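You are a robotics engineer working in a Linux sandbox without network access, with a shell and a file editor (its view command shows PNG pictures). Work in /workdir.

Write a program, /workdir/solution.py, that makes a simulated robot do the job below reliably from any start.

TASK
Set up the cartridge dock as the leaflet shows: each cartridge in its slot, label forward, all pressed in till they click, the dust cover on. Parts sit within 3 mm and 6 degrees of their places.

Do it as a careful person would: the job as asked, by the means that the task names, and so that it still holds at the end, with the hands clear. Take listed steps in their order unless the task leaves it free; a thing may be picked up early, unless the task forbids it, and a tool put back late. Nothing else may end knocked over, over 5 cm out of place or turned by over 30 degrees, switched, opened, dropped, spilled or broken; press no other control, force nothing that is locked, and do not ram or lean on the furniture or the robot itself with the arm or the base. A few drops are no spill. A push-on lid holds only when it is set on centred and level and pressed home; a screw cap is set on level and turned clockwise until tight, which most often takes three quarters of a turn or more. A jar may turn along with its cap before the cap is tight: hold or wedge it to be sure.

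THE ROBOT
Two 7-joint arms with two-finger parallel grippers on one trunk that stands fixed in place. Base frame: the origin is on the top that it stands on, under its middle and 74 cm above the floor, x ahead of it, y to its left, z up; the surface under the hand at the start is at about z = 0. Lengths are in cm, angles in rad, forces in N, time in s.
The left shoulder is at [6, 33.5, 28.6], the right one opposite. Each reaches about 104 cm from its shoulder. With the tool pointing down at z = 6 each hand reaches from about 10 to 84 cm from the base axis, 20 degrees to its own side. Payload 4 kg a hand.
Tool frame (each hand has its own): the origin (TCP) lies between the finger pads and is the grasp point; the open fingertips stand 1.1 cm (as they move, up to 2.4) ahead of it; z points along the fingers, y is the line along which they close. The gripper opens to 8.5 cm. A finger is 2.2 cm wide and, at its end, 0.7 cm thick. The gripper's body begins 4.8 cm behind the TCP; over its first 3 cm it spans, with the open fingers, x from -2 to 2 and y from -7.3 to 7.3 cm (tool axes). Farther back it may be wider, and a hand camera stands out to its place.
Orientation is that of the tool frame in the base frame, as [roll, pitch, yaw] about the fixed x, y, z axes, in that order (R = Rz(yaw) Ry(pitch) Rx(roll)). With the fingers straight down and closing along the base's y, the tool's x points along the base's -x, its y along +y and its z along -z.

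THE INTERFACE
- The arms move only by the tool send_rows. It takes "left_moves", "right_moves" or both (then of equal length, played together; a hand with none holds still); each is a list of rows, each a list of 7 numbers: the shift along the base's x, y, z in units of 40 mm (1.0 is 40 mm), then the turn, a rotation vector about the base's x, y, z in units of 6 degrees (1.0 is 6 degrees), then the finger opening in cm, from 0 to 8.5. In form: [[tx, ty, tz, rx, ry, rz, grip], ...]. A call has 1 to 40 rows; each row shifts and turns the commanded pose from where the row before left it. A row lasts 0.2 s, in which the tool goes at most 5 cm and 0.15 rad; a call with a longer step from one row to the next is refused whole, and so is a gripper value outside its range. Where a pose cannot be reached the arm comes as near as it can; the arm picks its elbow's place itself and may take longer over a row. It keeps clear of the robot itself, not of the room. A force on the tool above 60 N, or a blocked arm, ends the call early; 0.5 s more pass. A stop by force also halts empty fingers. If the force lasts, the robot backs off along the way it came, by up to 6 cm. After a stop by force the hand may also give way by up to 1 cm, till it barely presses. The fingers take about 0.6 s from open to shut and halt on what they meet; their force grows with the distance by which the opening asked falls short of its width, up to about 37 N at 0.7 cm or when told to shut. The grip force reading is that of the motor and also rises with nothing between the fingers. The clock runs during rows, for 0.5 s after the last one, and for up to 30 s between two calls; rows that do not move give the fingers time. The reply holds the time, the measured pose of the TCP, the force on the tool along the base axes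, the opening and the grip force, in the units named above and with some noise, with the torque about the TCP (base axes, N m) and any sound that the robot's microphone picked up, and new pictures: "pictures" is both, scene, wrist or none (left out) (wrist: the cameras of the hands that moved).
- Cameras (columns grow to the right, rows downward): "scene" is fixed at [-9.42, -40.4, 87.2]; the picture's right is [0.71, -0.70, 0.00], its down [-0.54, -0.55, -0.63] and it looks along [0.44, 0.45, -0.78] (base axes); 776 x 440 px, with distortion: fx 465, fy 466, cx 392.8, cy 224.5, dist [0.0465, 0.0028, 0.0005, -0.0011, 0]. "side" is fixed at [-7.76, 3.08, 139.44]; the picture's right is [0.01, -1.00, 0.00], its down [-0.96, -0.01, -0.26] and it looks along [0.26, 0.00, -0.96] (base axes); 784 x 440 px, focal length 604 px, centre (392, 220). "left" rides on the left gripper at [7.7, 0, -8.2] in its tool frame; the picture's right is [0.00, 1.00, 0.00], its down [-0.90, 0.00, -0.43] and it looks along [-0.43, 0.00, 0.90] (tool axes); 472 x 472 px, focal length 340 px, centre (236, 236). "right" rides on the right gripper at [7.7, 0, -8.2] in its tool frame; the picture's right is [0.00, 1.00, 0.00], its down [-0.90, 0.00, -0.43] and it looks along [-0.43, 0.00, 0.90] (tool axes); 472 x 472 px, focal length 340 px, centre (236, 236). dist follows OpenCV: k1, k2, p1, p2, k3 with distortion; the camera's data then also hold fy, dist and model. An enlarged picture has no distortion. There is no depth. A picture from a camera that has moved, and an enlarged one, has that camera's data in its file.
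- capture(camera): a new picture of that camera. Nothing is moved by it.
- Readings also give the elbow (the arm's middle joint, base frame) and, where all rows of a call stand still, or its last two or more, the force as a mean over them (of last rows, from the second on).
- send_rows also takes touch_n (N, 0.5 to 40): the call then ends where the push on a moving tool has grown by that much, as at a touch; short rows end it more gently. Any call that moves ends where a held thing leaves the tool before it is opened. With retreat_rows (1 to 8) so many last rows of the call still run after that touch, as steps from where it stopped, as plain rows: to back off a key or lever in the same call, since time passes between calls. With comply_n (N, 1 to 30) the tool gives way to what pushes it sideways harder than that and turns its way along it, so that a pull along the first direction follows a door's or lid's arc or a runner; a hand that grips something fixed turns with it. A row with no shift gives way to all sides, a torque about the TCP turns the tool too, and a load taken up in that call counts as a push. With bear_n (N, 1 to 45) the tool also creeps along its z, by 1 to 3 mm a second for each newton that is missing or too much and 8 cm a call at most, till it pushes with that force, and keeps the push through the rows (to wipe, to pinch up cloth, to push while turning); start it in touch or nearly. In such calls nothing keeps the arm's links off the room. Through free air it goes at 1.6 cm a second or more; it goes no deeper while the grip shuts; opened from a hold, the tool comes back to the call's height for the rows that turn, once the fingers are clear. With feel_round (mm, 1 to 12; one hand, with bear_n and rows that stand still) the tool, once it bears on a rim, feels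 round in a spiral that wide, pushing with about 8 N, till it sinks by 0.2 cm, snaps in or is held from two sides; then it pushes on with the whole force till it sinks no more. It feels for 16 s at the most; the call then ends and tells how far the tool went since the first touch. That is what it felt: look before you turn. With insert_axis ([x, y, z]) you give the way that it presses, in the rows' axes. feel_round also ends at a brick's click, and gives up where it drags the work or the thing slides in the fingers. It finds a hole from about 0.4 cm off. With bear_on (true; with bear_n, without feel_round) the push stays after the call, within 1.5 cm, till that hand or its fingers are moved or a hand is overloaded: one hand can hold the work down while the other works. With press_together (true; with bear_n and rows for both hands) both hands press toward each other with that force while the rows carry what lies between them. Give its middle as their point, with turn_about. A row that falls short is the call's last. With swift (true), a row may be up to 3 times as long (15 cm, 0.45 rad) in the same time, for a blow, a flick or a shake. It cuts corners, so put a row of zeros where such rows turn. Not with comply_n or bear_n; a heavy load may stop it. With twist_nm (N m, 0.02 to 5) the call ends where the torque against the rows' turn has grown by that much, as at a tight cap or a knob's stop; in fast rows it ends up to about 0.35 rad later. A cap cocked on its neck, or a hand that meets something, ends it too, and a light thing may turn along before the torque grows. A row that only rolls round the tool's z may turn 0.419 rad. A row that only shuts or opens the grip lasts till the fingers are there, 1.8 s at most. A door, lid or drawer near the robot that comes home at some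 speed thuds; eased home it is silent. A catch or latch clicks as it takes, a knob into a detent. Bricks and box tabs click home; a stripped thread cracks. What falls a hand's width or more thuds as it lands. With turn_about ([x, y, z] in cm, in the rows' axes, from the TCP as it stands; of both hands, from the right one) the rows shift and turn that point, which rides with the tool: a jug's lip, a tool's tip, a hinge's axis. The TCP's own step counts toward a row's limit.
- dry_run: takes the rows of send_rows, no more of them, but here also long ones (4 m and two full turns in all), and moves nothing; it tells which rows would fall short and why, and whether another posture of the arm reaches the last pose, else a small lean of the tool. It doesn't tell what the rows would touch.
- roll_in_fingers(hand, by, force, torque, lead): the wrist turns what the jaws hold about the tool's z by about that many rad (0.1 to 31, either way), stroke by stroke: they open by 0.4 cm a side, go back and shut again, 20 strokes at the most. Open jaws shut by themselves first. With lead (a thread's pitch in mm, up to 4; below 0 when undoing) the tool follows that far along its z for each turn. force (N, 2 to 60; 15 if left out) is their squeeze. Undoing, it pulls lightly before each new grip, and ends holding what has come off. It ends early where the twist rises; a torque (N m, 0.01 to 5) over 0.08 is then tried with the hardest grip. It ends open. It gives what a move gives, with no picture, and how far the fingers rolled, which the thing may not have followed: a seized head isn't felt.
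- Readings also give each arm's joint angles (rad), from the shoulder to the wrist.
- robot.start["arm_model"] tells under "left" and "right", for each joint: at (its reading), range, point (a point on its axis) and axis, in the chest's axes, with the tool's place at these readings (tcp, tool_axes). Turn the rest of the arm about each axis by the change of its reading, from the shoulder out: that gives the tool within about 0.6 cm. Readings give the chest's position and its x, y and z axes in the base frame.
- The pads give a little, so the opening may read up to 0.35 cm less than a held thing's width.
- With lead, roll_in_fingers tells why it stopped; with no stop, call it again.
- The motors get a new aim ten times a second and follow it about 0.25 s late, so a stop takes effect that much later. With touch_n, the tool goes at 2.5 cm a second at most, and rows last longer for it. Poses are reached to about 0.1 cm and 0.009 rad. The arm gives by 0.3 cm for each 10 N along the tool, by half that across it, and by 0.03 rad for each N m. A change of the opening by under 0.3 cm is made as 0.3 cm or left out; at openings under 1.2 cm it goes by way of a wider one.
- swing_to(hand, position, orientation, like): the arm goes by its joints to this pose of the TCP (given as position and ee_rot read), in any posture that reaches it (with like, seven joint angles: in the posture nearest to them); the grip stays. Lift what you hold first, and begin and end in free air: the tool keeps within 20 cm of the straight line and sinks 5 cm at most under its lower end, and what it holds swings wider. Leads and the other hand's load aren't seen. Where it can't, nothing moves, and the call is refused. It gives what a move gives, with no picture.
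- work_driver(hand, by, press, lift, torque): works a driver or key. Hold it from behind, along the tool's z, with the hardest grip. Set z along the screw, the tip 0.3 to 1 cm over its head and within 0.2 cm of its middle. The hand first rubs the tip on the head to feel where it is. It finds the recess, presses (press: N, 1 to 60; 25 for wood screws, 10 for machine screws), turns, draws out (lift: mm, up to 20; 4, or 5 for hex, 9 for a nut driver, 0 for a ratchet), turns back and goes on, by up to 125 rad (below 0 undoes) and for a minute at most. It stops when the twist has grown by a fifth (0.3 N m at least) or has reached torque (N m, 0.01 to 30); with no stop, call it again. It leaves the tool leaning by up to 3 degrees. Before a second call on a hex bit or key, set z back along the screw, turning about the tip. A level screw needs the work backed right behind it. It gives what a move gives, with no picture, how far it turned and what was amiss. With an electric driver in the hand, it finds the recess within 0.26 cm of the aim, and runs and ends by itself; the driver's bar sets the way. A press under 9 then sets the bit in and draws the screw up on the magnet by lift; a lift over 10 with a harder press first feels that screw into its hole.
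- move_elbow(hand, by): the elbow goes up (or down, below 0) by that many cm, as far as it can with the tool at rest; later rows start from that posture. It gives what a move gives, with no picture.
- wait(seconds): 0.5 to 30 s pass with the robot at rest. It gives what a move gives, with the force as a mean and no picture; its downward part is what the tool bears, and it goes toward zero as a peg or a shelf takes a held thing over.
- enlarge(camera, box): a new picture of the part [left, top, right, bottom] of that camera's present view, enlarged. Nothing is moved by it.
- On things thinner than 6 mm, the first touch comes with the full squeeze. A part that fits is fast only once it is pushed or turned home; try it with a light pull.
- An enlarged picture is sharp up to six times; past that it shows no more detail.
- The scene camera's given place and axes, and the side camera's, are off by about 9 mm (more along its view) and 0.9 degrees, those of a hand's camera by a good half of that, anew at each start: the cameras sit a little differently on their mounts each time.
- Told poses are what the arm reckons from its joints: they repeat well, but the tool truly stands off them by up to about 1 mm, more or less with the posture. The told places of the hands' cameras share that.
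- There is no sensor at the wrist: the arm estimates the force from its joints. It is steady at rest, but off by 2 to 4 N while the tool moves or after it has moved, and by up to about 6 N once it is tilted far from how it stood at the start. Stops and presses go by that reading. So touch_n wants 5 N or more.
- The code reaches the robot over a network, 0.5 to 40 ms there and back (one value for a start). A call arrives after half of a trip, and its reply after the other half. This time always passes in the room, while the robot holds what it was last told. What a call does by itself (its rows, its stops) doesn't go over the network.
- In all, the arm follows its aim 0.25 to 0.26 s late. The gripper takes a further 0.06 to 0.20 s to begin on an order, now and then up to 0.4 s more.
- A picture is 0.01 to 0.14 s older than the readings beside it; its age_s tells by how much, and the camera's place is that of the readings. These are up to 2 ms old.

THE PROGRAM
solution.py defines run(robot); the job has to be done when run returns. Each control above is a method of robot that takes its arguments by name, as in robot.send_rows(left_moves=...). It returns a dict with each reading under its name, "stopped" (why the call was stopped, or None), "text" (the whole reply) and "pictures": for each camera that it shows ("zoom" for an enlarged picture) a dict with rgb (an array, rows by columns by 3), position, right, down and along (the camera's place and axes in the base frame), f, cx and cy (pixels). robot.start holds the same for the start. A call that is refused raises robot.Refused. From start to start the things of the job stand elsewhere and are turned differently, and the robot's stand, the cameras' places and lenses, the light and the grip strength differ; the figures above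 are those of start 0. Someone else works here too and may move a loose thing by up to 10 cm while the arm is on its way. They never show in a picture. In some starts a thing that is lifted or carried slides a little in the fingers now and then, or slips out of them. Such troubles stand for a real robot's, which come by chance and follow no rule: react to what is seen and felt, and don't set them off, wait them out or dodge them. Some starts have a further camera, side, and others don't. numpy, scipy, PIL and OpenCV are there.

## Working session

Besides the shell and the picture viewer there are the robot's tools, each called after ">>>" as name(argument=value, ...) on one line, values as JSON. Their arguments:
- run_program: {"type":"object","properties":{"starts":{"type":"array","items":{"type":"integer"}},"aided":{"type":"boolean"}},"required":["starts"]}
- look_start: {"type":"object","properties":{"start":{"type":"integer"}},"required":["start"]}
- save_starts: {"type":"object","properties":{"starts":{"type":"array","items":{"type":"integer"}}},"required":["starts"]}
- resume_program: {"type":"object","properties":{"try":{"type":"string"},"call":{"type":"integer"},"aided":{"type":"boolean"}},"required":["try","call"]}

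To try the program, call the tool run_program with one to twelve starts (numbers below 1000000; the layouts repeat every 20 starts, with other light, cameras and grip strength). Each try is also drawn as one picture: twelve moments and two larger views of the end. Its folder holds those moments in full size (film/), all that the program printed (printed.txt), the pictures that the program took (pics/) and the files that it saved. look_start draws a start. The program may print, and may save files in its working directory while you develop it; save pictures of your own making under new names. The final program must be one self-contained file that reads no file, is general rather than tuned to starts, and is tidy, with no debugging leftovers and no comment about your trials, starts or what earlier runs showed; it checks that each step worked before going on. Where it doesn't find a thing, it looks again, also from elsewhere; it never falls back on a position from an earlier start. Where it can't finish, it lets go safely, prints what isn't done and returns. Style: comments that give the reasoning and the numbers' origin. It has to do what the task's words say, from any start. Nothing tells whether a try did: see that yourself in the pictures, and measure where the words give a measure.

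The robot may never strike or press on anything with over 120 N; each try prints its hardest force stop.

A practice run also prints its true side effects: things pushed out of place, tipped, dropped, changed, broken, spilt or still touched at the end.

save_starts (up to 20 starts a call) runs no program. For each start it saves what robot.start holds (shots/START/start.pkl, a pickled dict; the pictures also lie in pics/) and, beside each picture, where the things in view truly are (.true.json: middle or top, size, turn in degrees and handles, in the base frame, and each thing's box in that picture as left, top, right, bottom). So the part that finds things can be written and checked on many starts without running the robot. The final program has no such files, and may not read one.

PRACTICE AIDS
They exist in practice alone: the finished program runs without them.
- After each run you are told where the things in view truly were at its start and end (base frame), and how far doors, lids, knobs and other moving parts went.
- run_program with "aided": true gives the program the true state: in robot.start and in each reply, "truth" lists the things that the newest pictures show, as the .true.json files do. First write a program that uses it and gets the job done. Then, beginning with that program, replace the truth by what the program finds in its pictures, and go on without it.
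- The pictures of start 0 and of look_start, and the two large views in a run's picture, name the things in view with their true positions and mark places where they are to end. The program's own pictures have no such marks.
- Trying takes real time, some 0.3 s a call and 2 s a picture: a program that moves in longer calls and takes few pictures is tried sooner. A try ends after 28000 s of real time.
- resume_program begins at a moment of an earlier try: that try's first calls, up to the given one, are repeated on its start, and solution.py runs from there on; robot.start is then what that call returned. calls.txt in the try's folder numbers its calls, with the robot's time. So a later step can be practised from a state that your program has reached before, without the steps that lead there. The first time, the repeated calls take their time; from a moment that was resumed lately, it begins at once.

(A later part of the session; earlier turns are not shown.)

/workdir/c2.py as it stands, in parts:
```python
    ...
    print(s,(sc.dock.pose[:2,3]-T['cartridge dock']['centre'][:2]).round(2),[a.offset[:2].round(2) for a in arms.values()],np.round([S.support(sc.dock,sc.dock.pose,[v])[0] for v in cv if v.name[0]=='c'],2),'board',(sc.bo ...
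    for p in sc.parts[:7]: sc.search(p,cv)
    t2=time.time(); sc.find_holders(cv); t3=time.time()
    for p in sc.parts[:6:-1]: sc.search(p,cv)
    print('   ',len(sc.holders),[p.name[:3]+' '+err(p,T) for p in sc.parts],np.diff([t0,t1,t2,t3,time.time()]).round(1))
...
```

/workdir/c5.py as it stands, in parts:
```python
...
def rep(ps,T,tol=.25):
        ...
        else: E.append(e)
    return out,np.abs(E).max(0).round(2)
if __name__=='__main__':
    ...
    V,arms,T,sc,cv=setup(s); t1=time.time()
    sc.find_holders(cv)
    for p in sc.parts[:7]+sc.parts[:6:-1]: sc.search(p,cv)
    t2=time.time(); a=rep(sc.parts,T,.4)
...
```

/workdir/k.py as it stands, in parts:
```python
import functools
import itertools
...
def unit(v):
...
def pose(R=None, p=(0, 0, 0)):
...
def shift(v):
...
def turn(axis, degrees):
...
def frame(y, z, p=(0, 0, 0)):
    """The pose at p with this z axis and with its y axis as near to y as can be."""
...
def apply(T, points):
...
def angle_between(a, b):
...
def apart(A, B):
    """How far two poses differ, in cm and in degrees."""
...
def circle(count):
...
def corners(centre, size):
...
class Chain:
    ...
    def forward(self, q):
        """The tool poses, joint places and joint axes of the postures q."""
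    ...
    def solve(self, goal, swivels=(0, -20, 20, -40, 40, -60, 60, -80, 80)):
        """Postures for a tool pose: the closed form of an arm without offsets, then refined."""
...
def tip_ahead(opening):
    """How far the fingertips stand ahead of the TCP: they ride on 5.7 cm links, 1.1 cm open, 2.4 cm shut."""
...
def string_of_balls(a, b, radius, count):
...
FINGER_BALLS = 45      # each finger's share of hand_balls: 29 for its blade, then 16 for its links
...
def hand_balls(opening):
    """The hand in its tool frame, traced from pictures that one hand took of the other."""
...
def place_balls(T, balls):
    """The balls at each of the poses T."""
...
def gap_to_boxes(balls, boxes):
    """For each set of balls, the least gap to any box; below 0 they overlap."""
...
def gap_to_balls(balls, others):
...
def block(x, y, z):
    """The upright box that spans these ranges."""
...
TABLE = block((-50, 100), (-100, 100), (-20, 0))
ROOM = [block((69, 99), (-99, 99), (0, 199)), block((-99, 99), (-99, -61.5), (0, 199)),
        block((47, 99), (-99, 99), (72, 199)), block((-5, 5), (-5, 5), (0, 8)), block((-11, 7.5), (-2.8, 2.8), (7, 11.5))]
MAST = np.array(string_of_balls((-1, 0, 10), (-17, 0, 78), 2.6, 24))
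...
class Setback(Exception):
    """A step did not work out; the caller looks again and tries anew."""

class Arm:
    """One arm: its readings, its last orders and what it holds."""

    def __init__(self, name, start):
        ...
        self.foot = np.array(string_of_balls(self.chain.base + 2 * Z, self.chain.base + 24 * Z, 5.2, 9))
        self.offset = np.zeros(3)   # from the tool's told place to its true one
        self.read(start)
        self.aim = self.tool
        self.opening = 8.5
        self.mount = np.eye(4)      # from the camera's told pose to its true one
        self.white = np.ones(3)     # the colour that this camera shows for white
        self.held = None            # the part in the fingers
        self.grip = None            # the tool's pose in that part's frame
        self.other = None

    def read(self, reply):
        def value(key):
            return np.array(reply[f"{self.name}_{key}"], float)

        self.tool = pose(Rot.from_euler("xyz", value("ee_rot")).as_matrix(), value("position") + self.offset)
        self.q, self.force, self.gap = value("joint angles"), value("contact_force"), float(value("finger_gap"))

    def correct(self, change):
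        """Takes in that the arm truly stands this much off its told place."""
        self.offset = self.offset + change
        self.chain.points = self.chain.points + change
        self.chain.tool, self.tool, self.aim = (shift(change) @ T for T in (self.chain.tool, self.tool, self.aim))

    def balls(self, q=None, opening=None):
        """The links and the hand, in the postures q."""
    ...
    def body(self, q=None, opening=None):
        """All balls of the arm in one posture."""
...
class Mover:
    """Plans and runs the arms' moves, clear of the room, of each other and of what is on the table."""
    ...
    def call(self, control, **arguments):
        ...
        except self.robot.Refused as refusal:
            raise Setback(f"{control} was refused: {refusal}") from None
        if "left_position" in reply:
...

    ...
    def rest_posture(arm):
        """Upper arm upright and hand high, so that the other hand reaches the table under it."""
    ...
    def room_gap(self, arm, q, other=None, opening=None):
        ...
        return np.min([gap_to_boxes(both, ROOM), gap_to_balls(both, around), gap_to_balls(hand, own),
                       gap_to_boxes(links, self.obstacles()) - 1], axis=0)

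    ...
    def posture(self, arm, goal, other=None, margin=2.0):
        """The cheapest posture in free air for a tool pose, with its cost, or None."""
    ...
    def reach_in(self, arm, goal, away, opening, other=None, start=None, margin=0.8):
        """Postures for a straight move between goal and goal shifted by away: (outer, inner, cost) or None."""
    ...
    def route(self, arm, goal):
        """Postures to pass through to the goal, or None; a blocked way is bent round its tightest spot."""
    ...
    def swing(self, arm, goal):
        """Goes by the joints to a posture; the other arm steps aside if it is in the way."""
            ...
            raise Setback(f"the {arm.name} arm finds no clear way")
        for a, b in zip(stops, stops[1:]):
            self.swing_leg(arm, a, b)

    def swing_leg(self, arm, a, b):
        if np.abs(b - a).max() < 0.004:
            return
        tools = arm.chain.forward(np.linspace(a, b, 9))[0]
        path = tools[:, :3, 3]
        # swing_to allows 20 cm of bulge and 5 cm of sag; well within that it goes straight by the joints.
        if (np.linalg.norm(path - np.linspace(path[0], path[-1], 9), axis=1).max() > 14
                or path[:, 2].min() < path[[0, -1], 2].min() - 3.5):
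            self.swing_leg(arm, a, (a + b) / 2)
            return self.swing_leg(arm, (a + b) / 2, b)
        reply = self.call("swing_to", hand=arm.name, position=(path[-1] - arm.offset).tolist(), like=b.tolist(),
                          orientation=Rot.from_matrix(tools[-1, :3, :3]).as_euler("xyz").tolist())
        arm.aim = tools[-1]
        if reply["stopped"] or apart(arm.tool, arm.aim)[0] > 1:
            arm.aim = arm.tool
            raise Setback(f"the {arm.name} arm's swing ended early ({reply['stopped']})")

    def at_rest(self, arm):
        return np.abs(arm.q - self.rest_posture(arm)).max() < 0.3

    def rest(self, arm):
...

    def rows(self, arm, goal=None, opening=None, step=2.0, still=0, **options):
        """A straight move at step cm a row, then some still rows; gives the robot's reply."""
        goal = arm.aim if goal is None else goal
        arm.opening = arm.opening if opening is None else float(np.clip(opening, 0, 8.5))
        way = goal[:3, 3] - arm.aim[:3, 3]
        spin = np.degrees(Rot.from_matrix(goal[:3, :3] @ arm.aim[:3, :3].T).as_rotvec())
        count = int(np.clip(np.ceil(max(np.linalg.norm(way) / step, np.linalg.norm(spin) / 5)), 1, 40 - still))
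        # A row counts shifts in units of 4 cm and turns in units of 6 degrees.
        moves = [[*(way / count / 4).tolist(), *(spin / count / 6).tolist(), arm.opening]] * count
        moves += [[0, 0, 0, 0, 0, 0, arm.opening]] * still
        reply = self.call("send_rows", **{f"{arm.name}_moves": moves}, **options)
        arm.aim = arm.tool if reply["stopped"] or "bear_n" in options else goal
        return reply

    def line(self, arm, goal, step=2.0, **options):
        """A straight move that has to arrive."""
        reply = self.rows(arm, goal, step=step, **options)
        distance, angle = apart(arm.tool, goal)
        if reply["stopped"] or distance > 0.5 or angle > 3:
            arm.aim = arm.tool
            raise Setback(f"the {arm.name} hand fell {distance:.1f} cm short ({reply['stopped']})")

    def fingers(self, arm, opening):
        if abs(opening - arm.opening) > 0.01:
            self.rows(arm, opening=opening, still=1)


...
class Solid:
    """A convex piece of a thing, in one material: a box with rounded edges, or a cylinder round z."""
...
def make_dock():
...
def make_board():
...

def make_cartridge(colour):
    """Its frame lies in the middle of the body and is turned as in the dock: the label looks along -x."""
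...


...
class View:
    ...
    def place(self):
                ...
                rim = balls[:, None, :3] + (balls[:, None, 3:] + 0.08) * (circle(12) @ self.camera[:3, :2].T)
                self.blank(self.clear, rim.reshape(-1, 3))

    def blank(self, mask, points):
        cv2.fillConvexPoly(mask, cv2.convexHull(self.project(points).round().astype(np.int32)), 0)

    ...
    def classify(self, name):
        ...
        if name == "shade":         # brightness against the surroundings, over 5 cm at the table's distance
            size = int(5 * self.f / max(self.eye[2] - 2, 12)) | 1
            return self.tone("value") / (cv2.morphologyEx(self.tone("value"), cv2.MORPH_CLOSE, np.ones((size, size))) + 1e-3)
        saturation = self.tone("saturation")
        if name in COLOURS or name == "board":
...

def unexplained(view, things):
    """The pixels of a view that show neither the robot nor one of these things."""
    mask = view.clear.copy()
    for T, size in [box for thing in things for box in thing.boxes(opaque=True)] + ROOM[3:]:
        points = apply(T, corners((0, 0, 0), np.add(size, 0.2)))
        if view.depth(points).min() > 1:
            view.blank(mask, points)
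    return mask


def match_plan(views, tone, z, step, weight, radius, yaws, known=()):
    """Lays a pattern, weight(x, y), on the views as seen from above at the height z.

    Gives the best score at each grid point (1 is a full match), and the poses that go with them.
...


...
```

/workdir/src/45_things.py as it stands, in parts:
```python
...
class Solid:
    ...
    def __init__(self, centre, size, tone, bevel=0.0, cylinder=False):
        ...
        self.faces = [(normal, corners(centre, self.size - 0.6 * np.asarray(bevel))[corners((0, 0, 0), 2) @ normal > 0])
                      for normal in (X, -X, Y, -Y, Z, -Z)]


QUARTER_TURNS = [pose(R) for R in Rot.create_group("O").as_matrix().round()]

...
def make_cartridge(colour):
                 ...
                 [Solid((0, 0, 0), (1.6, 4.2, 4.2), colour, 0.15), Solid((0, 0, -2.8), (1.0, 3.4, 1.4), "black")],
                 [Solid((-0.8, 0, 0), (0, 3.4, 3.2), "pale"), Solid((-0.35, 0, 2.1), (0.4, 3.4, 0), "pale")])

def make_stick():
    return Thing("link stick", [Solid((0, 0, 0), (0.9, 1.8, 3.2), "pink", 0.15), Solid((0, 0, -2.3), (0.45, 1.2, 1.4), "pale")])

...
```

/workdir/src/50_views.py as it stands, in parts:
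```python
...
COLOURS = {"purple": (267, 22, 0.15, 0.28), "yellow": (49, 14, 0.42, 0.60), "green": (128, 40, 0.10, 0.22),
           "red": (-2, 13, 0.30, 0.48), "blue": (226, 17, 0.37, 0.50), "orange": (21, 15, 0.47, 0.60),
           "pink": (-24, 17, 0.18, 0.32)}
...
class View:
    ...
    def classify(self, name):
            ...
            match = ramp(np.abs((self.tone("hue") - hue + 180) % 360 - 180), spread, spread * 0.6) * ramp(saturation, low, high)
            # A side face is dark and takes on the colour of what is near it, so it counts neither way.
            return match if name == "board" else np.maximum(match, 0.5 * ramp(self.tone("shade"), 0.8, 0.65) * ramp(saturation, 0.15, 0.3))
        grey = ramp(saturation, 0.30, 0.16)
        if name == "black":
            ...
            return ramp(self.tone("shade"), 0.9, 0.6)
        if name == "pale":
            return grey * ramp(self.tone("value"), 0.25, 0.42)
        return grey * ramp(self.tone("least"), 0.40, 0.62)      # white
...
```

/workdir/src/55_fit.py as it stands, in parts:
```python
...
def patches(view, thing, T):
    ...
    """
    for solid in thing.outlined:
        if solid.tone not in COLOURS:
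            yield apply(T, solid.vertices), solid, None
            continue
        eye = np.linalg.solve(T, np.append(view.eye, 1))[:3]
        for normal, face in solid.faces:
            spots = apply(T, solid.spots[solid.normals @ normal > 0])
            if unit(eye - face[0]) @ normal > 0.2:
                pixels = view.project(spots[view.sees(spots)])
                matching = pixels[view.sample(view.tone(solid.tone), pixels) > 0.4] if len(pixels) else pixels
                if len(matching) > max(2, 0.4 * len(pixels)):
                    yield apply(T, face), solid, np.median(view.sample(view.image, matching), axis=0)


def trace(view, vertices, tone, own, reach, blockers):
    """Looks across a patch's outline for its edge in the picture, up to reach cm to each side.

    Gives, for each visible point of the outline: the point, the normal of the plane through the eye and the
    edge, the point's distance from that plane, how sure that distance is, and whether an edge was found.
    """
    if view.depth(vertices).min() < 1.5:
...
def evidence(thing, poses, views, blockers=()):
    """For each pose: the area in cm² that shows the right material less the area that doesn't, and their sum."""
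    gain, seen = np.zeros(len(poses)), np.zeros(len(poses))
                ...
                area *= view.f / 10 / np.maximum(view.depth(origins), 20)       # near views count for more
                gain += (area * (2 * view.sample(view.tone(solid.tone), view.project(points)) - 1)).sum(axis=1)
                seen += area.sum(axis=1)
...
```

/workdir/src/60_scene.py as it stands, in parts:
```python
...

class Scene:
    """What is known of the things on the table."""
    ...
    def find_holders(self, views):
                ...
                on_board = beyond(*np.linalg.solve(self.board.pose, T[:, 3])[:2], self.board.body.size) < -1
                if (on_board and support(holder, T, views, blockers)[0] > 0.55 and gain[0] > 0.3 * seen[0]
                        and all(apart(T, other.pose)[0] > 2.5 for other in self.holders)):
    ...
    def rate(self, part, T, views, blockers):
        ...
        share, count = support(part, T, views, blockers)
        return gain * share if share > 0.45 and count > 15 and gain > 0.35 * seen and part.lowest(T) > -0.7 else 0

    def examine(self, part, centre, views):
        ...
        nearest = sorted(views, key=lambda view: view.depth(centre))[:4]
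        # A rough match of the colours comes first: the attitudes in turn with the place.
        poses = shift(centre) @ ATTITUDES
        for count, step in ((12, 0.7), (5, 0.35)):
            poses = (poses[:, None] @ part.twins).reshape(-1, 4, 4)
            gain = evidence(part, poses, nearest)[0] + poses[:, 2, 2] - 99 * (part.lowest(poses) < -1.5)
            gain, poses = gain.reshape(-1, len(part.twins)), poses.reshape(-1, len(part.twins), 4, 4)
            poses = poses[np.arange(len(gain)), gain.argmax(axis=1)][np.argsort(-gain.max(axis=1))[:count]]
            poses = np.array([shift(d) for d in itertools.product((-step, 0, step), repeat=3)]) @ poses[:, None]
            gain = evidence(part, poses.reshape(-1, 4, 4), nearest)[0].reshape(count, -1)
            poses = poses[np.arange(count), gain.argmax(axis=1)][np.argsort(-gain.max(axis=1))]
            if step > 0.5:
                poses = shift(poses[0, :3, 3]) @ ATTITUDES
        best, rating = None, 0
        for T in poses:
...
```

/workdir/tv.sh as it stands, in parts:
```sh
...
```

View /workdir/tmp/m.png

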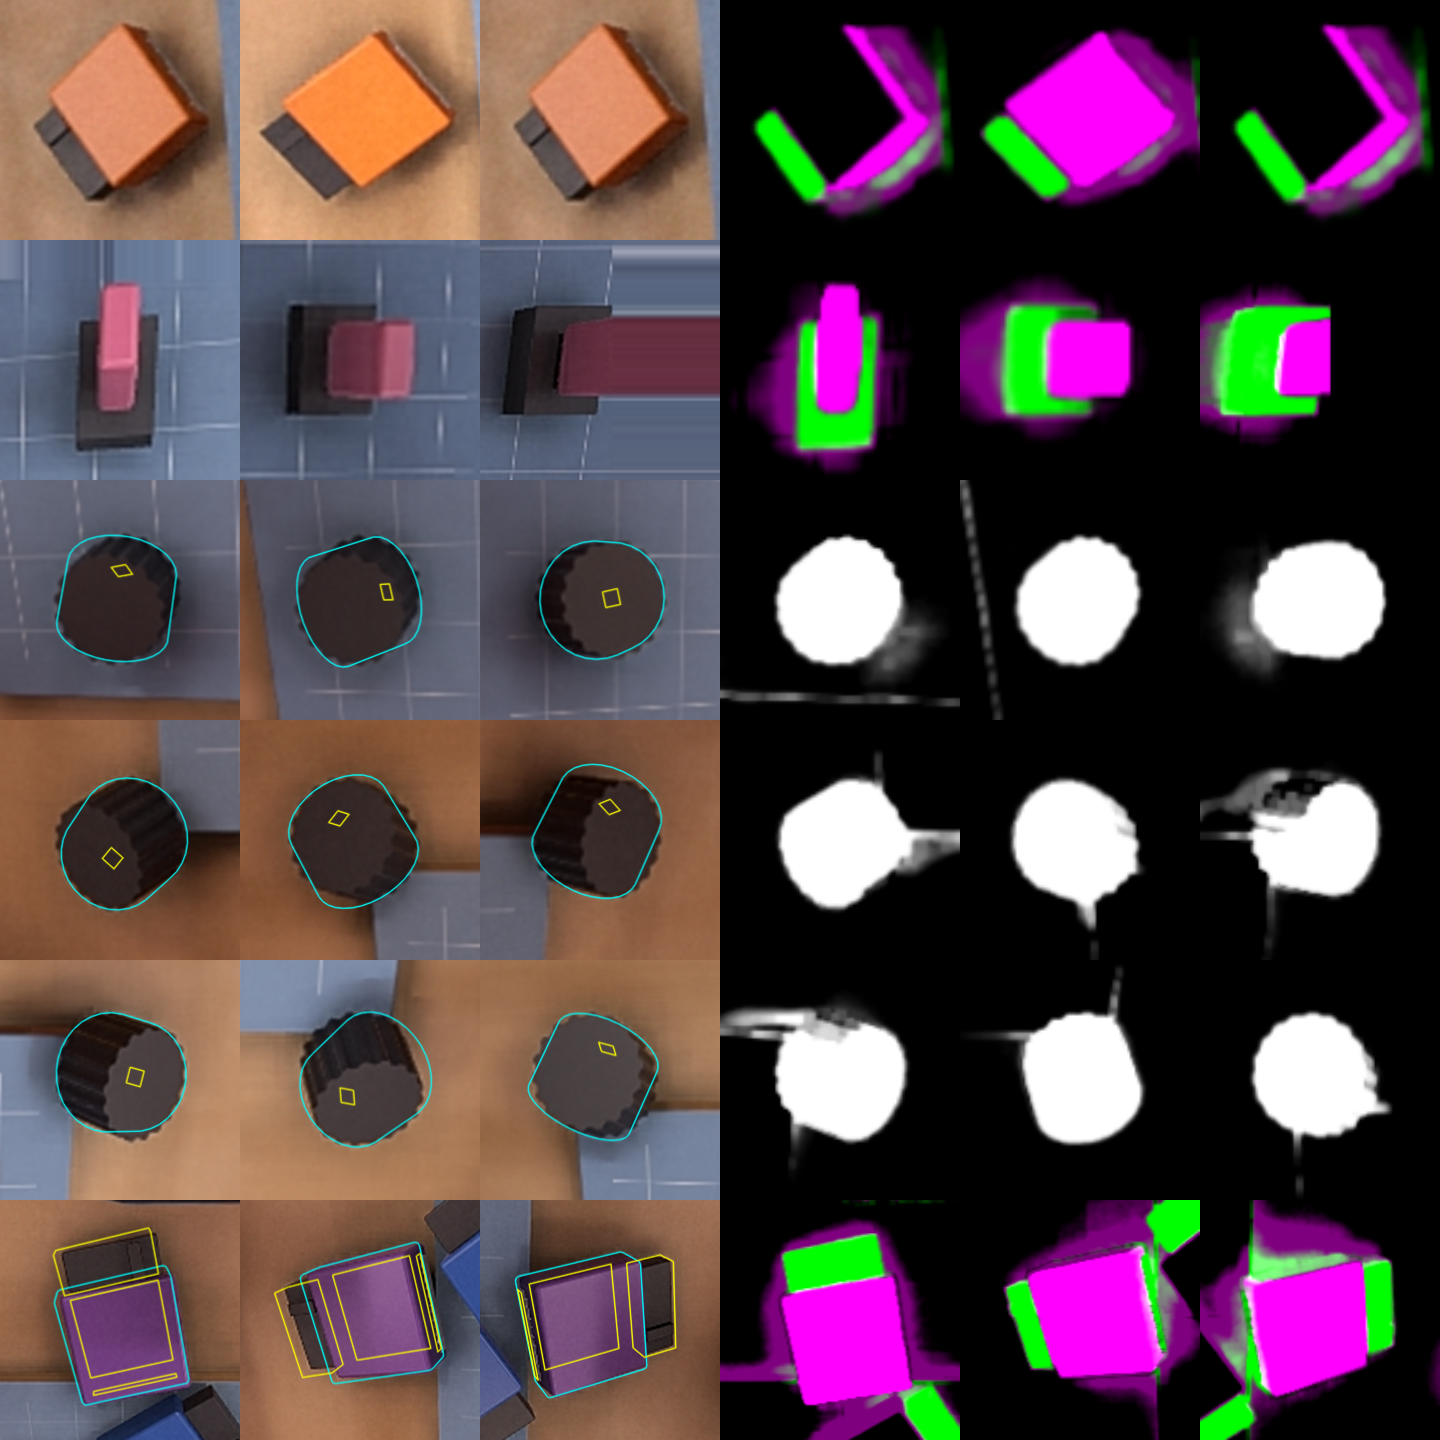

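```bash
cd /workdir && python - <<'E'
p='src/50_views.py'; s=open(p).read()
s=s.replace('"orange": (21, 15, 0.47, 0.60)','"orange": (17, 16, 0.34, 0.56)')
s=s.replace('''        if name == "pale":''','''        if name == "metal":         # the stick's plug; what is black may be a socket that hides it
            return np.maximum(self.tone("pale"), 0.5 * self.tone("black"))
        if name == "pale":''')
open(p,'w').write(s)

p='src/45_things.py'; s=open(p).read()
s=s.replace('''                      for normal in (X, -X, Y, -Y, Z, -Z)]
''','''                      for normal in (X, -X, Y, -Y, Z, -Z)]
        if cylinder:
            self.faces = [(normal, self.vertices[(self.vertices - centre) @ normal > 0]) for normal in (Z, -Z)]
''')
s=s.replace('(0.45, 1.2, 1.4), "pale"','(0.45, 1.2, 1.4), "metal"')
s=s.replace('''(0.4, 3.4, 0), "pale")])''','''(0.4, 3.4, 0), "pale")], outlined=2)''')
open(p,'w').write(s)

p='src/55_fit.py'; s=open(p).read()
a=s.index('    for solid in thing.outlined:\n        if solid.tone not in COLOURS'); b=s.index('def trace(')
s=s[:a]+'''    eye = np.linalg.solve(T, np.append(view.eye, 1))[:3]
    for solid in thing.outlined:
        if solid.tone not in COLOURS:
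            yield apply(T, solid.vertices), solid, None
        for normal, face in solid.faces if solid.tone in COLOURS or solid.tone == "black" else ():
            # The sides of black things are too dark to tell from each other.
            if unit(eye - face[0]) @ normal > 0.2 and (solid.tone != "black" or T[2, :3] @ normal > 0.6):
                spots = apply(T, solid.spots[solid.normals @ normal > 0])
                pixels = view.project(spots)
                seen = view.sees(spots)
                matching = seen & (view.sample(view.tone(solid.tone), pixels) > 0.4)
                if matching.sum() > max(2, 0.4 * seen.sum()):
                    yield apply(T, face), solid, np.median(view.sample(view.image, pixels)[matching], axis=0)


'''+s[b:]
open(p,'w').write(s)

p='src/60_scene.py'; s=open(p).read()
a=s.index('        # A rough match of the colours'); b=s.index('        best, rating = None, 0')
s=s[:a]+'''        # A rough match of the colours comes first: the attitudes in turn with the place.
        for step in (0.7, 0.35):
            poses = (shift(centre) @ ATTITUDES[:, None] @ part.twins).reshape(-1, 4, 4)
            gain = evidence(part, poses, nearest)[0] + 3 * poses[:, 2, 2] - 99 * (part.lowest(poses) < -1.5)
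            poses = unlike(part, poses[np.argsort(-gain)], 6)
            poses = np.array([shift(d) for d in itertools.product((-step, 0, step), repeat=3)]) @ poses[:, None]
            gain = evidence(part, poses.reshape(-1, 4, 4), nearest)[0].reshape(len(poses), -1)
            poses = poses[np.arange(len(poses)), gain.argmax(axis=1)]
            centre = poses[gain.max(axis=1).argmax(), :3, 3]
'''+s[b:]
s=s.replace('''class Scene:''','''def unlike(part, poses, count):
    """The first few poses whose bodies point in different directions, by 25 degrees or more."""
    size = part.body.size
    axes = poses[:, :3, np.abs(np.log(size / np.median(size))) > 0.1]
    chosen, left = [], np.ones(len(poses), bool)
    while left.any() and len(chosen) < count:
        chosen.append(left.argmax())
        left &= np.abs((axes * axes[chosen[-1]]).sum(axis=1)).min(axis=1) < 0.9
    return poses[chosen]


class Scene:''')
open(p,'w').write(s)
s=open('c5.py').read()
s=s.replace('''    sc.find_holders(cv)
    for p in sc.parts[:7]+sc.parts[:6:-1]: sc.search(p,cv)''','''    for p in sc.parts[:7]: sc.search(p,cv)
    sc.find_holders(cv)
    for p in sc.parts[:6:-1]: sc.search(p,cv)''').replace("return out,np.abs(E).max(0).round(2)","return out,np.abs(E).max(0).round(2),'dz',np.median(np.array(E)[:,2]).round(2)")
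open('c5.py','w').write(s)
E
sh tv.sh
```

```text
Traceback (most recent call last):
  File "/workdir/c5.py", line 23, in <module>
    for p in sc.parts[:7]: sc.search(p,cv)
                           ~~~~~~~~~^^^^^^
  File "/workdir/k.py", line 1038, in search
    T, rating, used = self.examine(part, centre, views)
                      ~~~~~~~~~~~~^^^^^^^^^^^^^^^^^^^^^
  File "/workdir/k.py", line 1018, in examine
    poses = unlike(part, poses[np.argsort(-gain)], 6)
  File "/workdir/k.py", line 923, in unlike
    axes = poses[:, :3, np.abs(np.log(size / np.median(size))) > 0.1]
           ~~~~~^^^^^^^^^^^^^^^^^^^^^^^^^^^^^^^^^^^^^^^^^^^^^^^^^^^^^
IndexError: boolean index did not match indexed array along axis 2; size of axis is 4 but size of corresponding boolean axis is 3
Traceback (most recent call last):
  File "/workdir/c5.py", line 23, in <module>
    for p in sc.parts[:7]: sc.search(p,cv)
                           ~~~~~~~~~^^^^^^
  File "/workdir/k.py", line 1038, in search
    T, rating, used = self.examine(part, centre, views)
                      ~~~~~~~~~~~~^^^^^^^^^^^^^^^^^^^^^
  File "/workdir/k.py", line 1018, in examine
    poses = unlike(part, poses[np.argsort(-gain)], 6)
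  File "/workdir/k.py", line 923, in unlike
    axes = poses[:, :3, np.abs(np.log(size / np.median(size))) > 0.1]
           ~~~~~^^^^^^^^^^^^^^^^^^^^^^^^^^^^^^^^^^^^^^^^^^^^^^^^^^^^^
IndexError: boolean index did not match indexed array along axis 2; size of axis is 4 but size of corresponding boolean axis is 3
```

```bash
cd /workdir && sed -i 's/    axes = poses\[:, :3, np.abs/    axes = poses[:, :3, :3][..., np.abs/' src/60_scene.py && sh tv.sh
```

```text
42 6 survey ['lin [0.2, 0.1, -0.5, 29.9, -0.2]'] [0.05 0.1  0.18 2.35 1.63] dz -0.03 
      insp [] [0.08 0.08 0.14 1.5  0.47] dz 0.01 9.2 6.1
49 7 survey ['ora LOST'] [0.06 0.05 0.18 2.7  1.54] dz 0.0 
      insp [] [0.07 0.09 0.16 2.1  0.43] dz -0.02 9.2 5.5
30 6 survey [] [0.11 0.12 0.09 1.68 0.99] dz -0.02 
      insp ['kno LOST'] [0.12 0.08 0.2  1.7  0.75] dz 0.03 9.0 5.3
31 6 survey ['lin [-0.7, 0.1, -1.2, 38.9, -1.5]'] [0.17 0.17 0.12 2.32 0.56] dz 0.02 
      insp [] [0.08 0.09 0.13 1.38 0.66] dz -0.06 9.1 5.6
32 6 survey ['lin LOST'] [0.09 0.06 0.18 4.46 0.84] dz -0.06 
      insp [] [0.07 0.08 0.12 2.13 0.55] dz -0.0 9.4 5.6
33 6 survey [] [0.19 0.18 0.35 3.09 0.69] dz 0.02 
      insp [] [0.19 0.24 0.25 2.6  1.64] dz 0.0 8.7 5.8
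34 6 survey [] [0.1  0.11 0.21 3.29 0.9 ] dz -0.01 
      insp ['red LOST'] [0.05 0.05 0.18 2.3  0.81] dz -0.02 9.1 6.1
35 7 survey [] [0.08 0.09 0.11 3.03 1.02] dz -0.04 
      insp [] [0.09 0.05 0.11 1.68 0.81] dz 0.0 9.4 5.4
36 7 survey [] [0.08 0.04 0.13 3.67 0.66] dz -0.04 
      insp [] [0.2  0.05 0.06 3.36 0.75] dz 0.01 8.9 5.5
37 7 survey [] [0.09 0.15 0.2  1.84 0.62] dz -0.01 
      insp [] [0.05 0.08 0.18 2.22 0.64] dz -0.03 9.4 6.0
38 8 survey ['gre [0.5, -1.3, 0.2, 4.7, 0.7]'] [0.11 0.11 0.11 2.05 0.77] dz 0.02 
      insp [] [0.1  0.08 0.13 2.46 0.81] dz 0.03 9.5 5.9
39 7 survey ['dus LOST'] [0.07 0.08 0.07 1.74 0.92] dz 0.0 
      insp [] [0.06 0.11 0.2  1.89 0.54] dz 0.03 9.2 5.8
```

```bash
cd /workdir && python - <<'E'
s=open('c6.py').read()
s=s.replace('''sc.find_holders(cv)
    for p in sc.parts[:7]+sc.parts[:6:-1]: sc.search(p,cv)''','''[sc.search(p,cv) for p in sc.parts[:7]]; sc.find_holders(cv)
    for p in sc.parts[:6:-1]: sc.search(p,cv)
    print([(h.pose[:2,3].round(1).tolist(),h.body.size[0]) for h in sc.holders])''')
open('c6.py','w').write(s)
E
python c6.py 34:red 31:lin:s 38:gre:s 39:dus:s
```

```text
[([22.0, -9.5], np.float64(2.8)), ([22.0, 25.5], np.float64(2.8)), ([22.1, -1.0], np.float64(2.8)), ([30.6, 27.9], np.float64(2.8)), ([30.5, -12.0], np.float64(2.8)), ([22.1, 8.0], np.float64(1.9))]
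34:red [21.8 21.   3.7] [21.5 20.8  4.9] [-0.044 -0.032  0.008  0.626 -0.033]
   (np.float64(0.7373271889400922), 217) (array([36.82]), array([40.96]))
[([22.0, 17.0], np.float64(2.8)), ([30.5, 28.0], np.float64(2.8)), ([21.9, 25.5], np.float64(2.8)), ([22.0, -0.9], np.float64(2.8)), ([30.4, -11.8], np.float64(2.8)), ([22.0, -9.3], np.float64(2.8))]
31:lin:s [22.   8.   3.2] [22.2  8.2  3.5] [-0.697  0.127 -1.219 38.877 -1.526]
   (np.float64(0.5247524752475248), 101) (array([8.864]), array([21.253]))
[([21.9, 25.5], np.float64(2.8)), ([30.4, -12.0], np.float64(2.8)), ([22.0, 17.0], np.float64(2.8)), ([22.0, -9.4], np.float64(2.8)), ([30.5, 27.9], np.float64(2.8)), ([22.0, -0.9], np.float64(2.8)), ([22.0, 8.0], np.float64(1.9)), ([25.8, 34.2], np.float64(1.9))]
38:gre:s [26.9 32.5  1.7] [27.1 32.   2.8] [ 0.507 -1.311  0.211  4.612  0.746]
   (np.float64(0.5986394557823129), 441) (array([89.426]), array([113.353]))
[([21.9, 25.4], np.float64(2.8)), ([22.0, -9.5], np.float64(2.8)), ([30.4, -12.0], np.float64(2.8)), ([30.5, 27.9], np.float64(2.8)), ([22.1, 16.9], np.float64(2.8)), ([22.0, -1.0], np.float64(2.8)), ([22.0, 8.0], np.float64(1.9))]
39:dus:s [46.4 39.2  6.6] [43.9 39.   9.8] None
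  direct 6.508107840543155 [ 0.153 -0.067 -0.411  1.468  0.308]
   (np.float64(0.5636363636363636), 220) (array([7.735]), array([7.905]))
```

View /workdir/tmp/m.png

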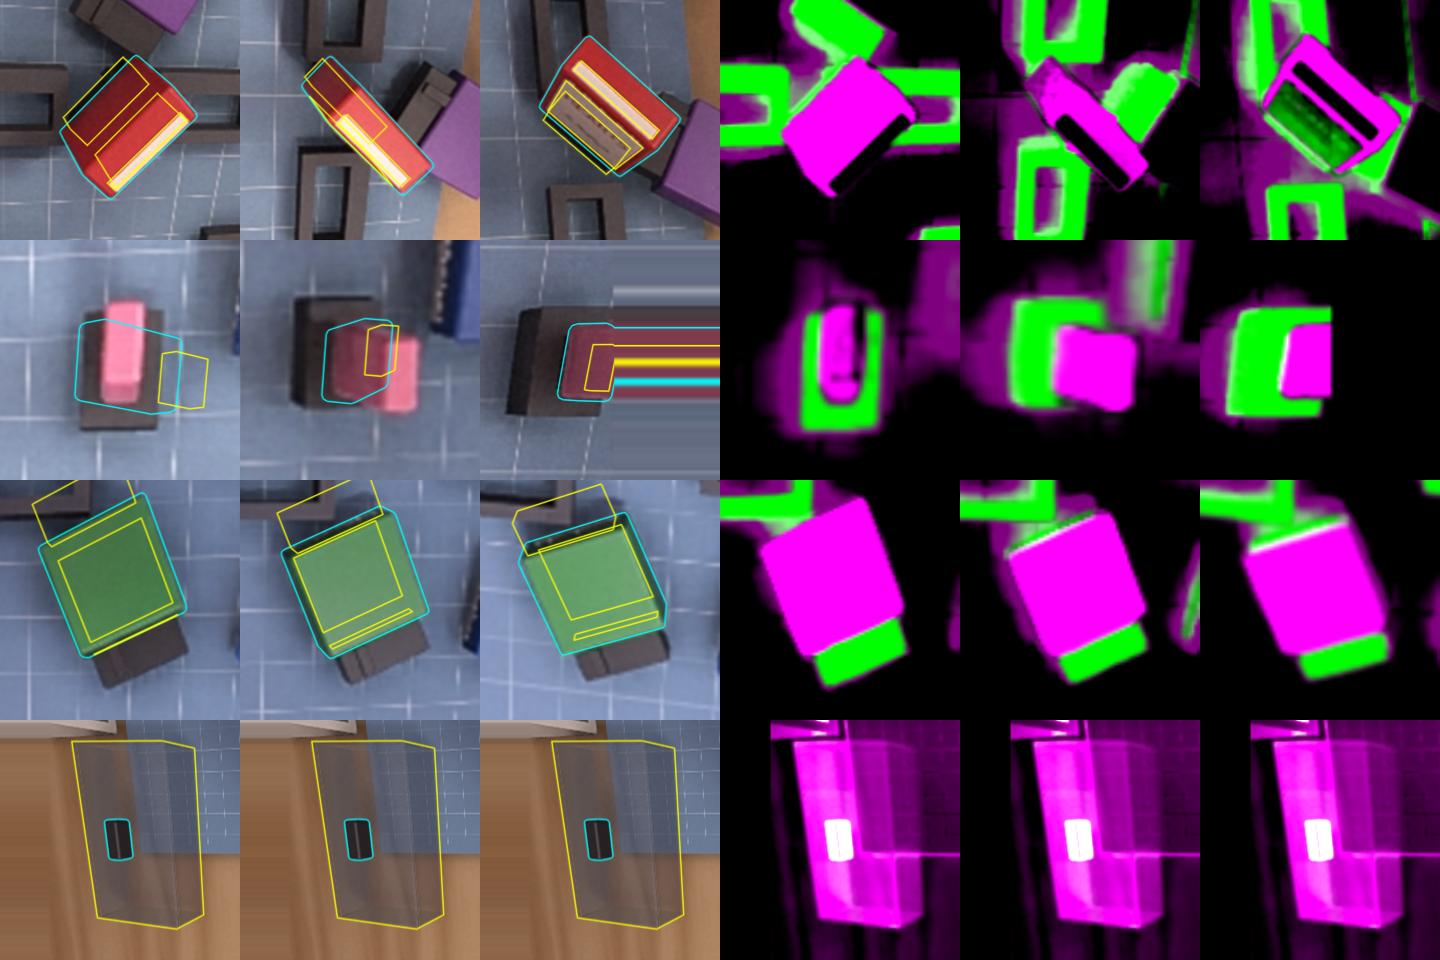

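```bash
cd /workdir && python - <<'E'
p='src/50_views.py'; s=open(p).read()
s=s.replace('''            # A side face is dark and takes on the colour of what is near it, so it counts neither way.
            return match if name == "board" else np.maximum(match, 0.5 * ramp(self.tone("shade"), 0.8, 0.65) * ramp(saturation, 0.15, 0.3))
''','''            return match if name == "board" else np.maximum(match, self.tone("dim"))
        if name == "dim":           # a side face takes on the colour of what is near it, so it counts neither way
            return 0.5 * ramp(self.tone("shade"), 0.8, 0.65) * ramp(saturation, 0.15, 0.3)
''')
s=s.replace('''            return grey * ramp(self.tone("value"), 0.25, 0.42)''','''            return np.maximum(grey * ramp(self.tone("value"), 0.25, 0.42), self.tone("dim"))''')
open(p,'w').write(s)

p='src/55_fit.py'; s=open(p).read()
s=s.replace('''"""For each pose: the area in cm² that shows the right material less the area that doesn't, and their sum."""''','''"""For each pose: the area in cm² that shows the right material less twice the area that doesn't, and all area."""''')
s=s.replace('(2 * view.sample(view.tone(solid.tone), view.project(points)) - 1)','(3 * view.sample(view.tone(solid.tone), view.project(points)) - 2)')
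open(p,'w').write(s)

p='src/60_scene.py'; s=open(p).read()
s=s.replace('gain[0] > 0.3 * seen[0]','gain[0] > 0')
s=s.replace('''        return gain * share if share > 0.45 and count > 15 and gain > 0.35 * seen and part.lowest(T) > -0.7 else 0''','''        return (gain + seen / 2) * share if share > 0.45 and count > 15 and gain > 0 and part.lowest(T) > -0.7 else 0''')
s=s.replace('''            poses = unlike(part, poses[np.argsort(-gain)], 6)
''','''            poses = poses[np.argsort(-gain)]
            level = np.abs(poses[:, 2, :3]).max(axis=1) > 0.99
            poses = np.vstack([unlike(part, poses[level], 3), unlike(part, poses[~level], 3)])
''')
open(p,'w').write(s)
E
sh tv.sh
```

```text
42 6 survey ['blu LOST', 'kno [-0.0, -0.1, -0.3, 37.7, 0.0]'] [0.05 0.1  0.08 2.63 0.89] dz -0.02 
      insp [] [0.08 0.08 0.15 1.5  0.47] dz 0.02 11.0 6.8
49 7 survey [] [0.07 0.05 0.18 2.69 1.62] dz 0.02 
      insp [] [0.07 0.09 0.16 2.1  0.43] dz -0.02 9.5 6.5
30 6 survey [] [0.11 0.12 0.09 1.68 1.01] dz -0.02 
      insp ['kno LOST'] [0.12 0.08 0.2  1.7  0.7 ] dz 0.03 10.7 6.8
31 6 survey ['lin [-0.7, 0.1, -1.2, 38.9, -1.5]'] [0.17 0.17 0.12 2.35 0.56] dz 0.02 
      insp [] [0.08 0.09 0.13 1.37 0.66] dz -0.06 11.5 6.6
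32 7 survey [] [0.09 0.06 0.17 4.4  0.84] dz -0.01 
      insp [] [0.07 0.08 0.12 2.13 0.55] dz -0.0 11.5 7.1
33 6 survey [] [0.19 0.18 0.35 3.3  0.7 ] dz 0.02 
      insp [] [0.13 0.24 0.16 3.38 1.64] dz 0.05 10.2 6.1
34 6 survey ['pur LOST'] [0.09 0.03 0.21 1.39 0.46] dz -0.01 
      insp [] [0.05 0.08 0.18 2.22 0.87] dz -0.02 12.0 6.4
35 7 survey [] [0.08 0.09 0.11 3.03 0.94] dz -0.04 
      insp [] [0.09 0.05 0.11 1.68 0.81] dz 0.0 10.5 6.7
36 7 survey [] [0.08 0.04 0.12 3.41 0.66] dz -0.04 
      insp [] [0.2  0.05 0.06 3.36 0.69] dz 0.01 11.0 6.9
37 6 survey [] [0.07 0.15 0.2  1.84 0.54] dz -0.01 
      insp [] [0.05 0.08 0.18 2.22 0.64] dz -0.03 11.6 7.0
38 7 survey [] [0.11 0.11 0.11 2.09 0.77] dz 0.03 
      insp [] [0.1  0.08 0.14 2.65 0.85] dz 0.03 11.6 6.9
39 7 survey ['dus LOST'] [0.07 0.08 0.06 1.75 0.93] dz 0.0 
      insp [] [0.06 0.11 0.21 1.9  0.54] dz 0.03 10.5 5.6
```

```bash
cd /workdir && python - <<'E'
p='src/45_things.py'; s=open(p).read()
a=s.index('def make_cartridge')
s=s[:a]+'''class Pinch:
    """Two opposite faces of a part for the fingers to close on, with the grips (tool poses) that do so."""

    def __init__(self, T, section, width):
        """T lies midway between the faces, with y across them; section is their size along its x and z."""
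        self.width, self.area = width, section[0] * section[1]
        counts = np.ceil(np.array(section) / 0.25).astype(int)
        cells = ((np.indices(counts).reshape(2, -1).T + 0.5) / counts - 0.5) * section
        self.spots = apply(T, np.insert(cells, 1, 0, axis=1))
        grips = []
        for angle in range(0, 360, 15):
            R = turn(Y, angle)
            across, deep = np.abs(R[:3:2, :3:2]) @ section / 2
            reach = int(max(across - 0.4, 0) / 0.5)
            grips += [T @ R @ shift((i * 0.5, 0, depth - deep - tip_ahead(width)))
                      for i in range(-reach, reach + 1) for depth in (0.7, 1.0, 1.3, 1.7, 2.1, 2.5)]
        grips = np.vstack([grips, grips @ turn(Z, 180)])
        self.grips = grips[self.contact(grips)[0] > 0.25]

    def contact(self, grips):
        """For each grip: the area under a pad (2.2 by 3.7 cm) as a share of a good one, and that area's middle."""
        local = (self.spots - grips[:, None, :3, 3]) @ grips[:, :3, :3]
        under = (np.abs(local[..., 0]) < 1.1) & (np.abs(local[..., 2] - tip_ahead(self.width) + 1.9) < 1.8)
        share = under.mean(axis=1) * self.area / min(self.area, 4)
        return np.minimum(share, 1), under @ self.spots / np.maximum(under.sum(axis=1, keepdims=True), 1)


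class Part(Thing):
    """A thing that goes on to the dock. Its frame lies in the middle of its body and is turned as in the dock."""

    def __init__(self, name, solids, marks, outlined, pinches, place, travel, turns=(0,), clicks=True):
        super().__init__(name, solids, marks, outlined)
        self.pinches, self.clicks = pinches, clicks
        self.goals = [shift(place) @ turn(Z, angle) for angle in turns]     # in the dock's frame
        self.travel = travel    # how far it sinks from the first touch till it is home
        self.middle = (self.vertices.min(axis=0) + self.vertices.max(axis=0)) / 2
        self.balls = np.array([[*(T[:3, 3] + size * share), 0.5] for T, size in self.boxes(np.eye(4))
                               for share in itertools.product(*(np.linspace(-0.5, 0.5, int(n / 2.5) + 2) for n in size))])
        self.hint = None        # where to look first while its pose is not known
        self.arm = None         # the arm that holds it
        self.seat = None        # its pose in the dock's frame, once it is home
        self.misses = 0         # presses that did not bring it home
        self.setbacks = 0


def plug_pinches(body, plug):
    """Across the faces, across the edges, or from the top to the plug's end; 1.5 mm of each edge is rounded."""
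    x, y, z = body
    return [Pinch(turn(Z, 90), (y - 0.3, z - 0.3), x), Pinch(np.eye(4), (x - 0.3, z - 0.3), y),
            Pinch(shift(-plug[2] / 2 * Z) @ turn(X, 90), plug[:2], z + plug[2])]


def make_parts():
    """The parts in the leaflet's order: the back row, the front row, the link stick, the knob, the cover."""
    parts = []
    body, plug = (1.6, 4.2, 4.2), (1.0, 3.4, 1.4)
    pinches = plug_pinches(body, plug)
    for colour, slot in zip(("purple", "yellow", "green", "red", "blue", "orange"), SLOTS):
        label, strip = Solid((-0.8, 0, 0), (0, 3.4, 3.2), "pale"), Solid((-0.35, 0, 2.1), (0.4, 3.4, 0), "pale")
        parts.append(Part(colour + " cartridge", [Solid((0, 0, 0), body, colour, 0.15), Solid(-2.8 * Z, plug, "black")],
                          [label, strip], 2, pinches, slot + 2.1 * Z, 1.4))
    body, plug = (0.9, 1.8, 3.2), (0.45, 1.2, 1.4)
    parts.append(Part("link stick", [Solid((0, 0, 0), body, "pink", 0.15), Solid(-2.3 * Z, plug, "metal")], [], 1,
                      plug_pinches(body, plug), LINK + 1.6 * Z, 1.4))
    # The knob has a round hole and no pointer, so it may go on at any turn.
    pinches = [Pinch(turn(Z, yaw), (0.8, 1.8), 2.75) for yaw in range(0, 180, 20)] + [Pinch(turn(X, 90), (2, 2), 1.8)]
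    parts.append(Part("knob", [Solid((0, 0, 0), (2.75, 2.75, 1.8), "black", cylinder=True)],
                      [Solid(-0.9 * Z, (0.4, 0.4, 0), "pit")], 1, pinches, SHAFT + 1.0 * Z, 1.1, range(0, 360, 20)))
    # The cover's body is its handle; its clear box stands inside the dock's rim.
    parts.append(Part("dust cover", [Solid((0, 0, 0), (1.4, 3.6, 1.8), "black", 0.25), Solid(-3.4 * Z, (9.6, 17, 5), "glass")],
                      [], 2, [Pinch(turn(Z, 90), (3.1, 1.5), 1.4)], RIM + 5.9 * Z, 0.5, (0, 180), clicks=False))
    return parts
'''
open(p,'w').write(s)

p='src/50_views.py'; s=open(p).read()
s=s.replace('''            size = int(5 * self.f / max(self.eye[2] - 2, 12)) | 1
            return self.tone("value") / (cv2.morphologyEx(self.tone("value"), cv2.MORPH_CLOSE, np.ones((size, size))) + 1e-3)
''','''            size, value = int(5 * self.f / max(self.eye[2] - 2, 12)) | 1, self.tone("value")
            around = cv2.morphologyEx(value, cv2.MORPH_CLOSE, np.ones((size, size)))
            return value / np.maximum(around, 0.7 * np.percentile(value[::8, ::8], 65))
''')
open(p,'w').write(s)

p='src/60_scene.py'; s=open(p).read()
a=s.index('def unexplained'); b=s.index('def match_plan')
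s=s[:a]+'''def unexplained(view, things):
    """The pixels of a view that show neither the robot nor one of these things; the bare deck counts as free."""
    mask = np.ones_like(view.clear)
    solids = [(thing.pose @ solid.box[0], solid.size, thing.name == "dock" and solid is thing.body)
              for thing in things for solid in thing.solids if solid.tone != "glass"]
    for T, size, free in sorted(solids + [(*box, False) for box in ROOM[3:]], key=lambda solid: solid[0][2, 3]):
        points = apply(T, corners((0, 0, 0), np.add(size, -0.2 if free else 0.2)))
        if view.depth(points).min() > 1:
            view.paint(mask, points, int(free))
    return mask & view.clear


'''+s[b:]
a=s.index('class Scene:')
s=s[:a]+'''class Scene:
    """What is known of the things on the table."""

    def __init__(self):
        self.parts, self.holders = make_parts(), []
        self.dock, self.board, self.leaflet = make_dock(), make_board(), make_leaflet()

    def things(self, without=()):
        return [thing for thing in [self.dock, self.board, self.leaflet, *self.holders, *self.parts]
                if thing.pose is not None and thing not in without]

    def loose(self):
        return [part for part in self.parts if part.seat is None and part.arm is None]

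    def boxes(self, without=(), opaque=False):
        return [box for thing in self.things(without) for box in thing.boxes(opaque=opaque)]

    def near(self, place, distance, without=(), opaque=False):
        ball = np.append(place, 0)[None]
        return [box for box in self.boxes(without, opaque) if gap_to_boxes(ball, [box]) < distance]

    def blockers(self, thing, T):
        """The boxes that may hide a part of this thing from a camera above."""
        return self.near(T[:3, 3], 6 + np.linalg.norm(thing.vertices, axis=1).max(), (thing, self.board), opaque=True)

    def move_dock(self, T):
        self.dock.pose = T
        for part in self.parts:
            if part.seat is not None:
                part.pose = T @ part.seat

    def find_dock(self, views):
        """The white deck with its six slots, which lie off its middle and so tell which way round it stands."""
        def pattern(x, y):
            slot = np.min([beyond(x - sx, y - sy, (1.1, 3.5)) for sx, sy, _ in SLOTS], axis=0) < 0
            out = beyond(x, y, self.dock.body.size)
            return np.select([slot, out < 0, out < 2], [-3, 1, -1])

        scores, place = match_plan(views, "white", DECK, 0.4, pattern, 17, np.arange(0, 360, 5))
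        return place(scores.argmax()) if scores.max() > 0.3 else None

    def follow_dock(self, views, T=None, reaches=(0.6, 0.4, 0.2, 0.15)):
        """The dock stands loose, so its pose is measured anew before it is used. Tells whether it was there."""
        T = self.dock.pose if T is None else T
        blockers = [(T @ np.linalg.solve(self.dock.pose, box[0]), box[1]) if part.seat is not None else box
                    for part in self.parts if part.pose is not None for box in part.boxes(opaque=True)]
        T = fit(self.dock, T, views, reaches, blockers, FLAT)
        share, count = support(self.dock, T, views, blockers)
        if share > 0.5 and count > 30:
            self.move_dock(T)
        return share > 0.5 and count > 30

    def find_board(self, views):
        def pattern(x, y):
            out = beyond(x, y, self.board.body.size)
            return -np.sign(out) * (np.abs(out) < 3)

        scores, place = match_plan(views, "board", BOARD_TOP, 0.6, pattern, 42, np.arange(-90, 90, 3))
        self.board.pose = fit(self.board, place(scores.argmax()), views, (1.5, 0.8, 0.4, 0.2), self.dock.boxes(), FLAT)

    def off_board(self, place):
        """How far a place lies outside the board's edge; below 0 it is on the board."""
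        return beyond(*apply(np.linalg.inv(self.board.pose), place)[:2], self.board.body.size)

    def find_leaflet(self, views):
        """It stands beyond the board and leans back by 27 degrees."""
        poses = np.array([shift((x, y, 0)) @ turn(Y, 27) for x in np.arange(46, 56, 2) for y in np.arange(-30, 40, 2)])
        gain, seen = evidence(self.leaflet, poses, views)
        T = fit(self.leaflet, poses[(gain + seen / 2).argmax()], views, (3, 3, 2, 1.5, 0.8, 0.4), free=FLAT)
        self.leaflet.pose = T if support(self.leaflet, T, views)[0] > 0.3 else None

    def find_holders(self, views):
        """The black frames that are fixed square on the board: one size for cartridges and one for the stick."""
        # What was taken for a holder and now lies within a lying part was that part's plug.
        lying = [box for part in self.loose() if part.pose is not None and part.pose[2, 2] < 0.7 for box in part.boxes()]
        self.holders = [holder for holder in self.holders if not self.missing(holder, views)
                        and gap_to_boxes(np.append(holder.pose[:3, 3] - 0.4 * Z, 0)[None], lying) > 0]
        yaw = np.degrees(np.arctan2(self.board.pose[1, 0], self.board.pose[0, 0]))
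        for size in ((2.8, 4.8), (1.9, 2.8)):
            def pattern(x, y):
                out = beyond(x, y, size)
                return np.select([out < -0.9, out < -0.7, out < 0, out < 0.7], [-1, 0, 1, -0.5])

            known = self.things((self.board, self.leaflet))
            scores, place = match_plan(views, "black", HOLDER_TOP, 0.2, pattern, 3.6, (yaw, yaw + 90), known)
            tops = np.flatnonzero((scores == ndimage.maximum_filter(scores, 13)) & (scores > 0.15))
            for top in tops[np.argsort(-scores.flat[tops])][:12]:
                holder, T = make_holder(size), place(top)
                if self.off_board(T[:3, 3]) < -1 and all(apart(T, other.pose)[0] > 2.5 for other in self.holders):
                    blockers = self.blockers(holder, T)
                    T = fit(holder, T, views, (0.5, 0.3, 0.2), blockers, free=(0, 1))
                    share, count = support(holder, T, views, blockers)
                    if share > 0.5 and count > 40 and evidence(holder, T[None], views, blockers)[0][0] > 0:
                        holder.pose = T
                        self.holders.append(holder)

    def missing(self, thing, views):
        """Whether the views show the thing's place plainly, and the thing is not there."""
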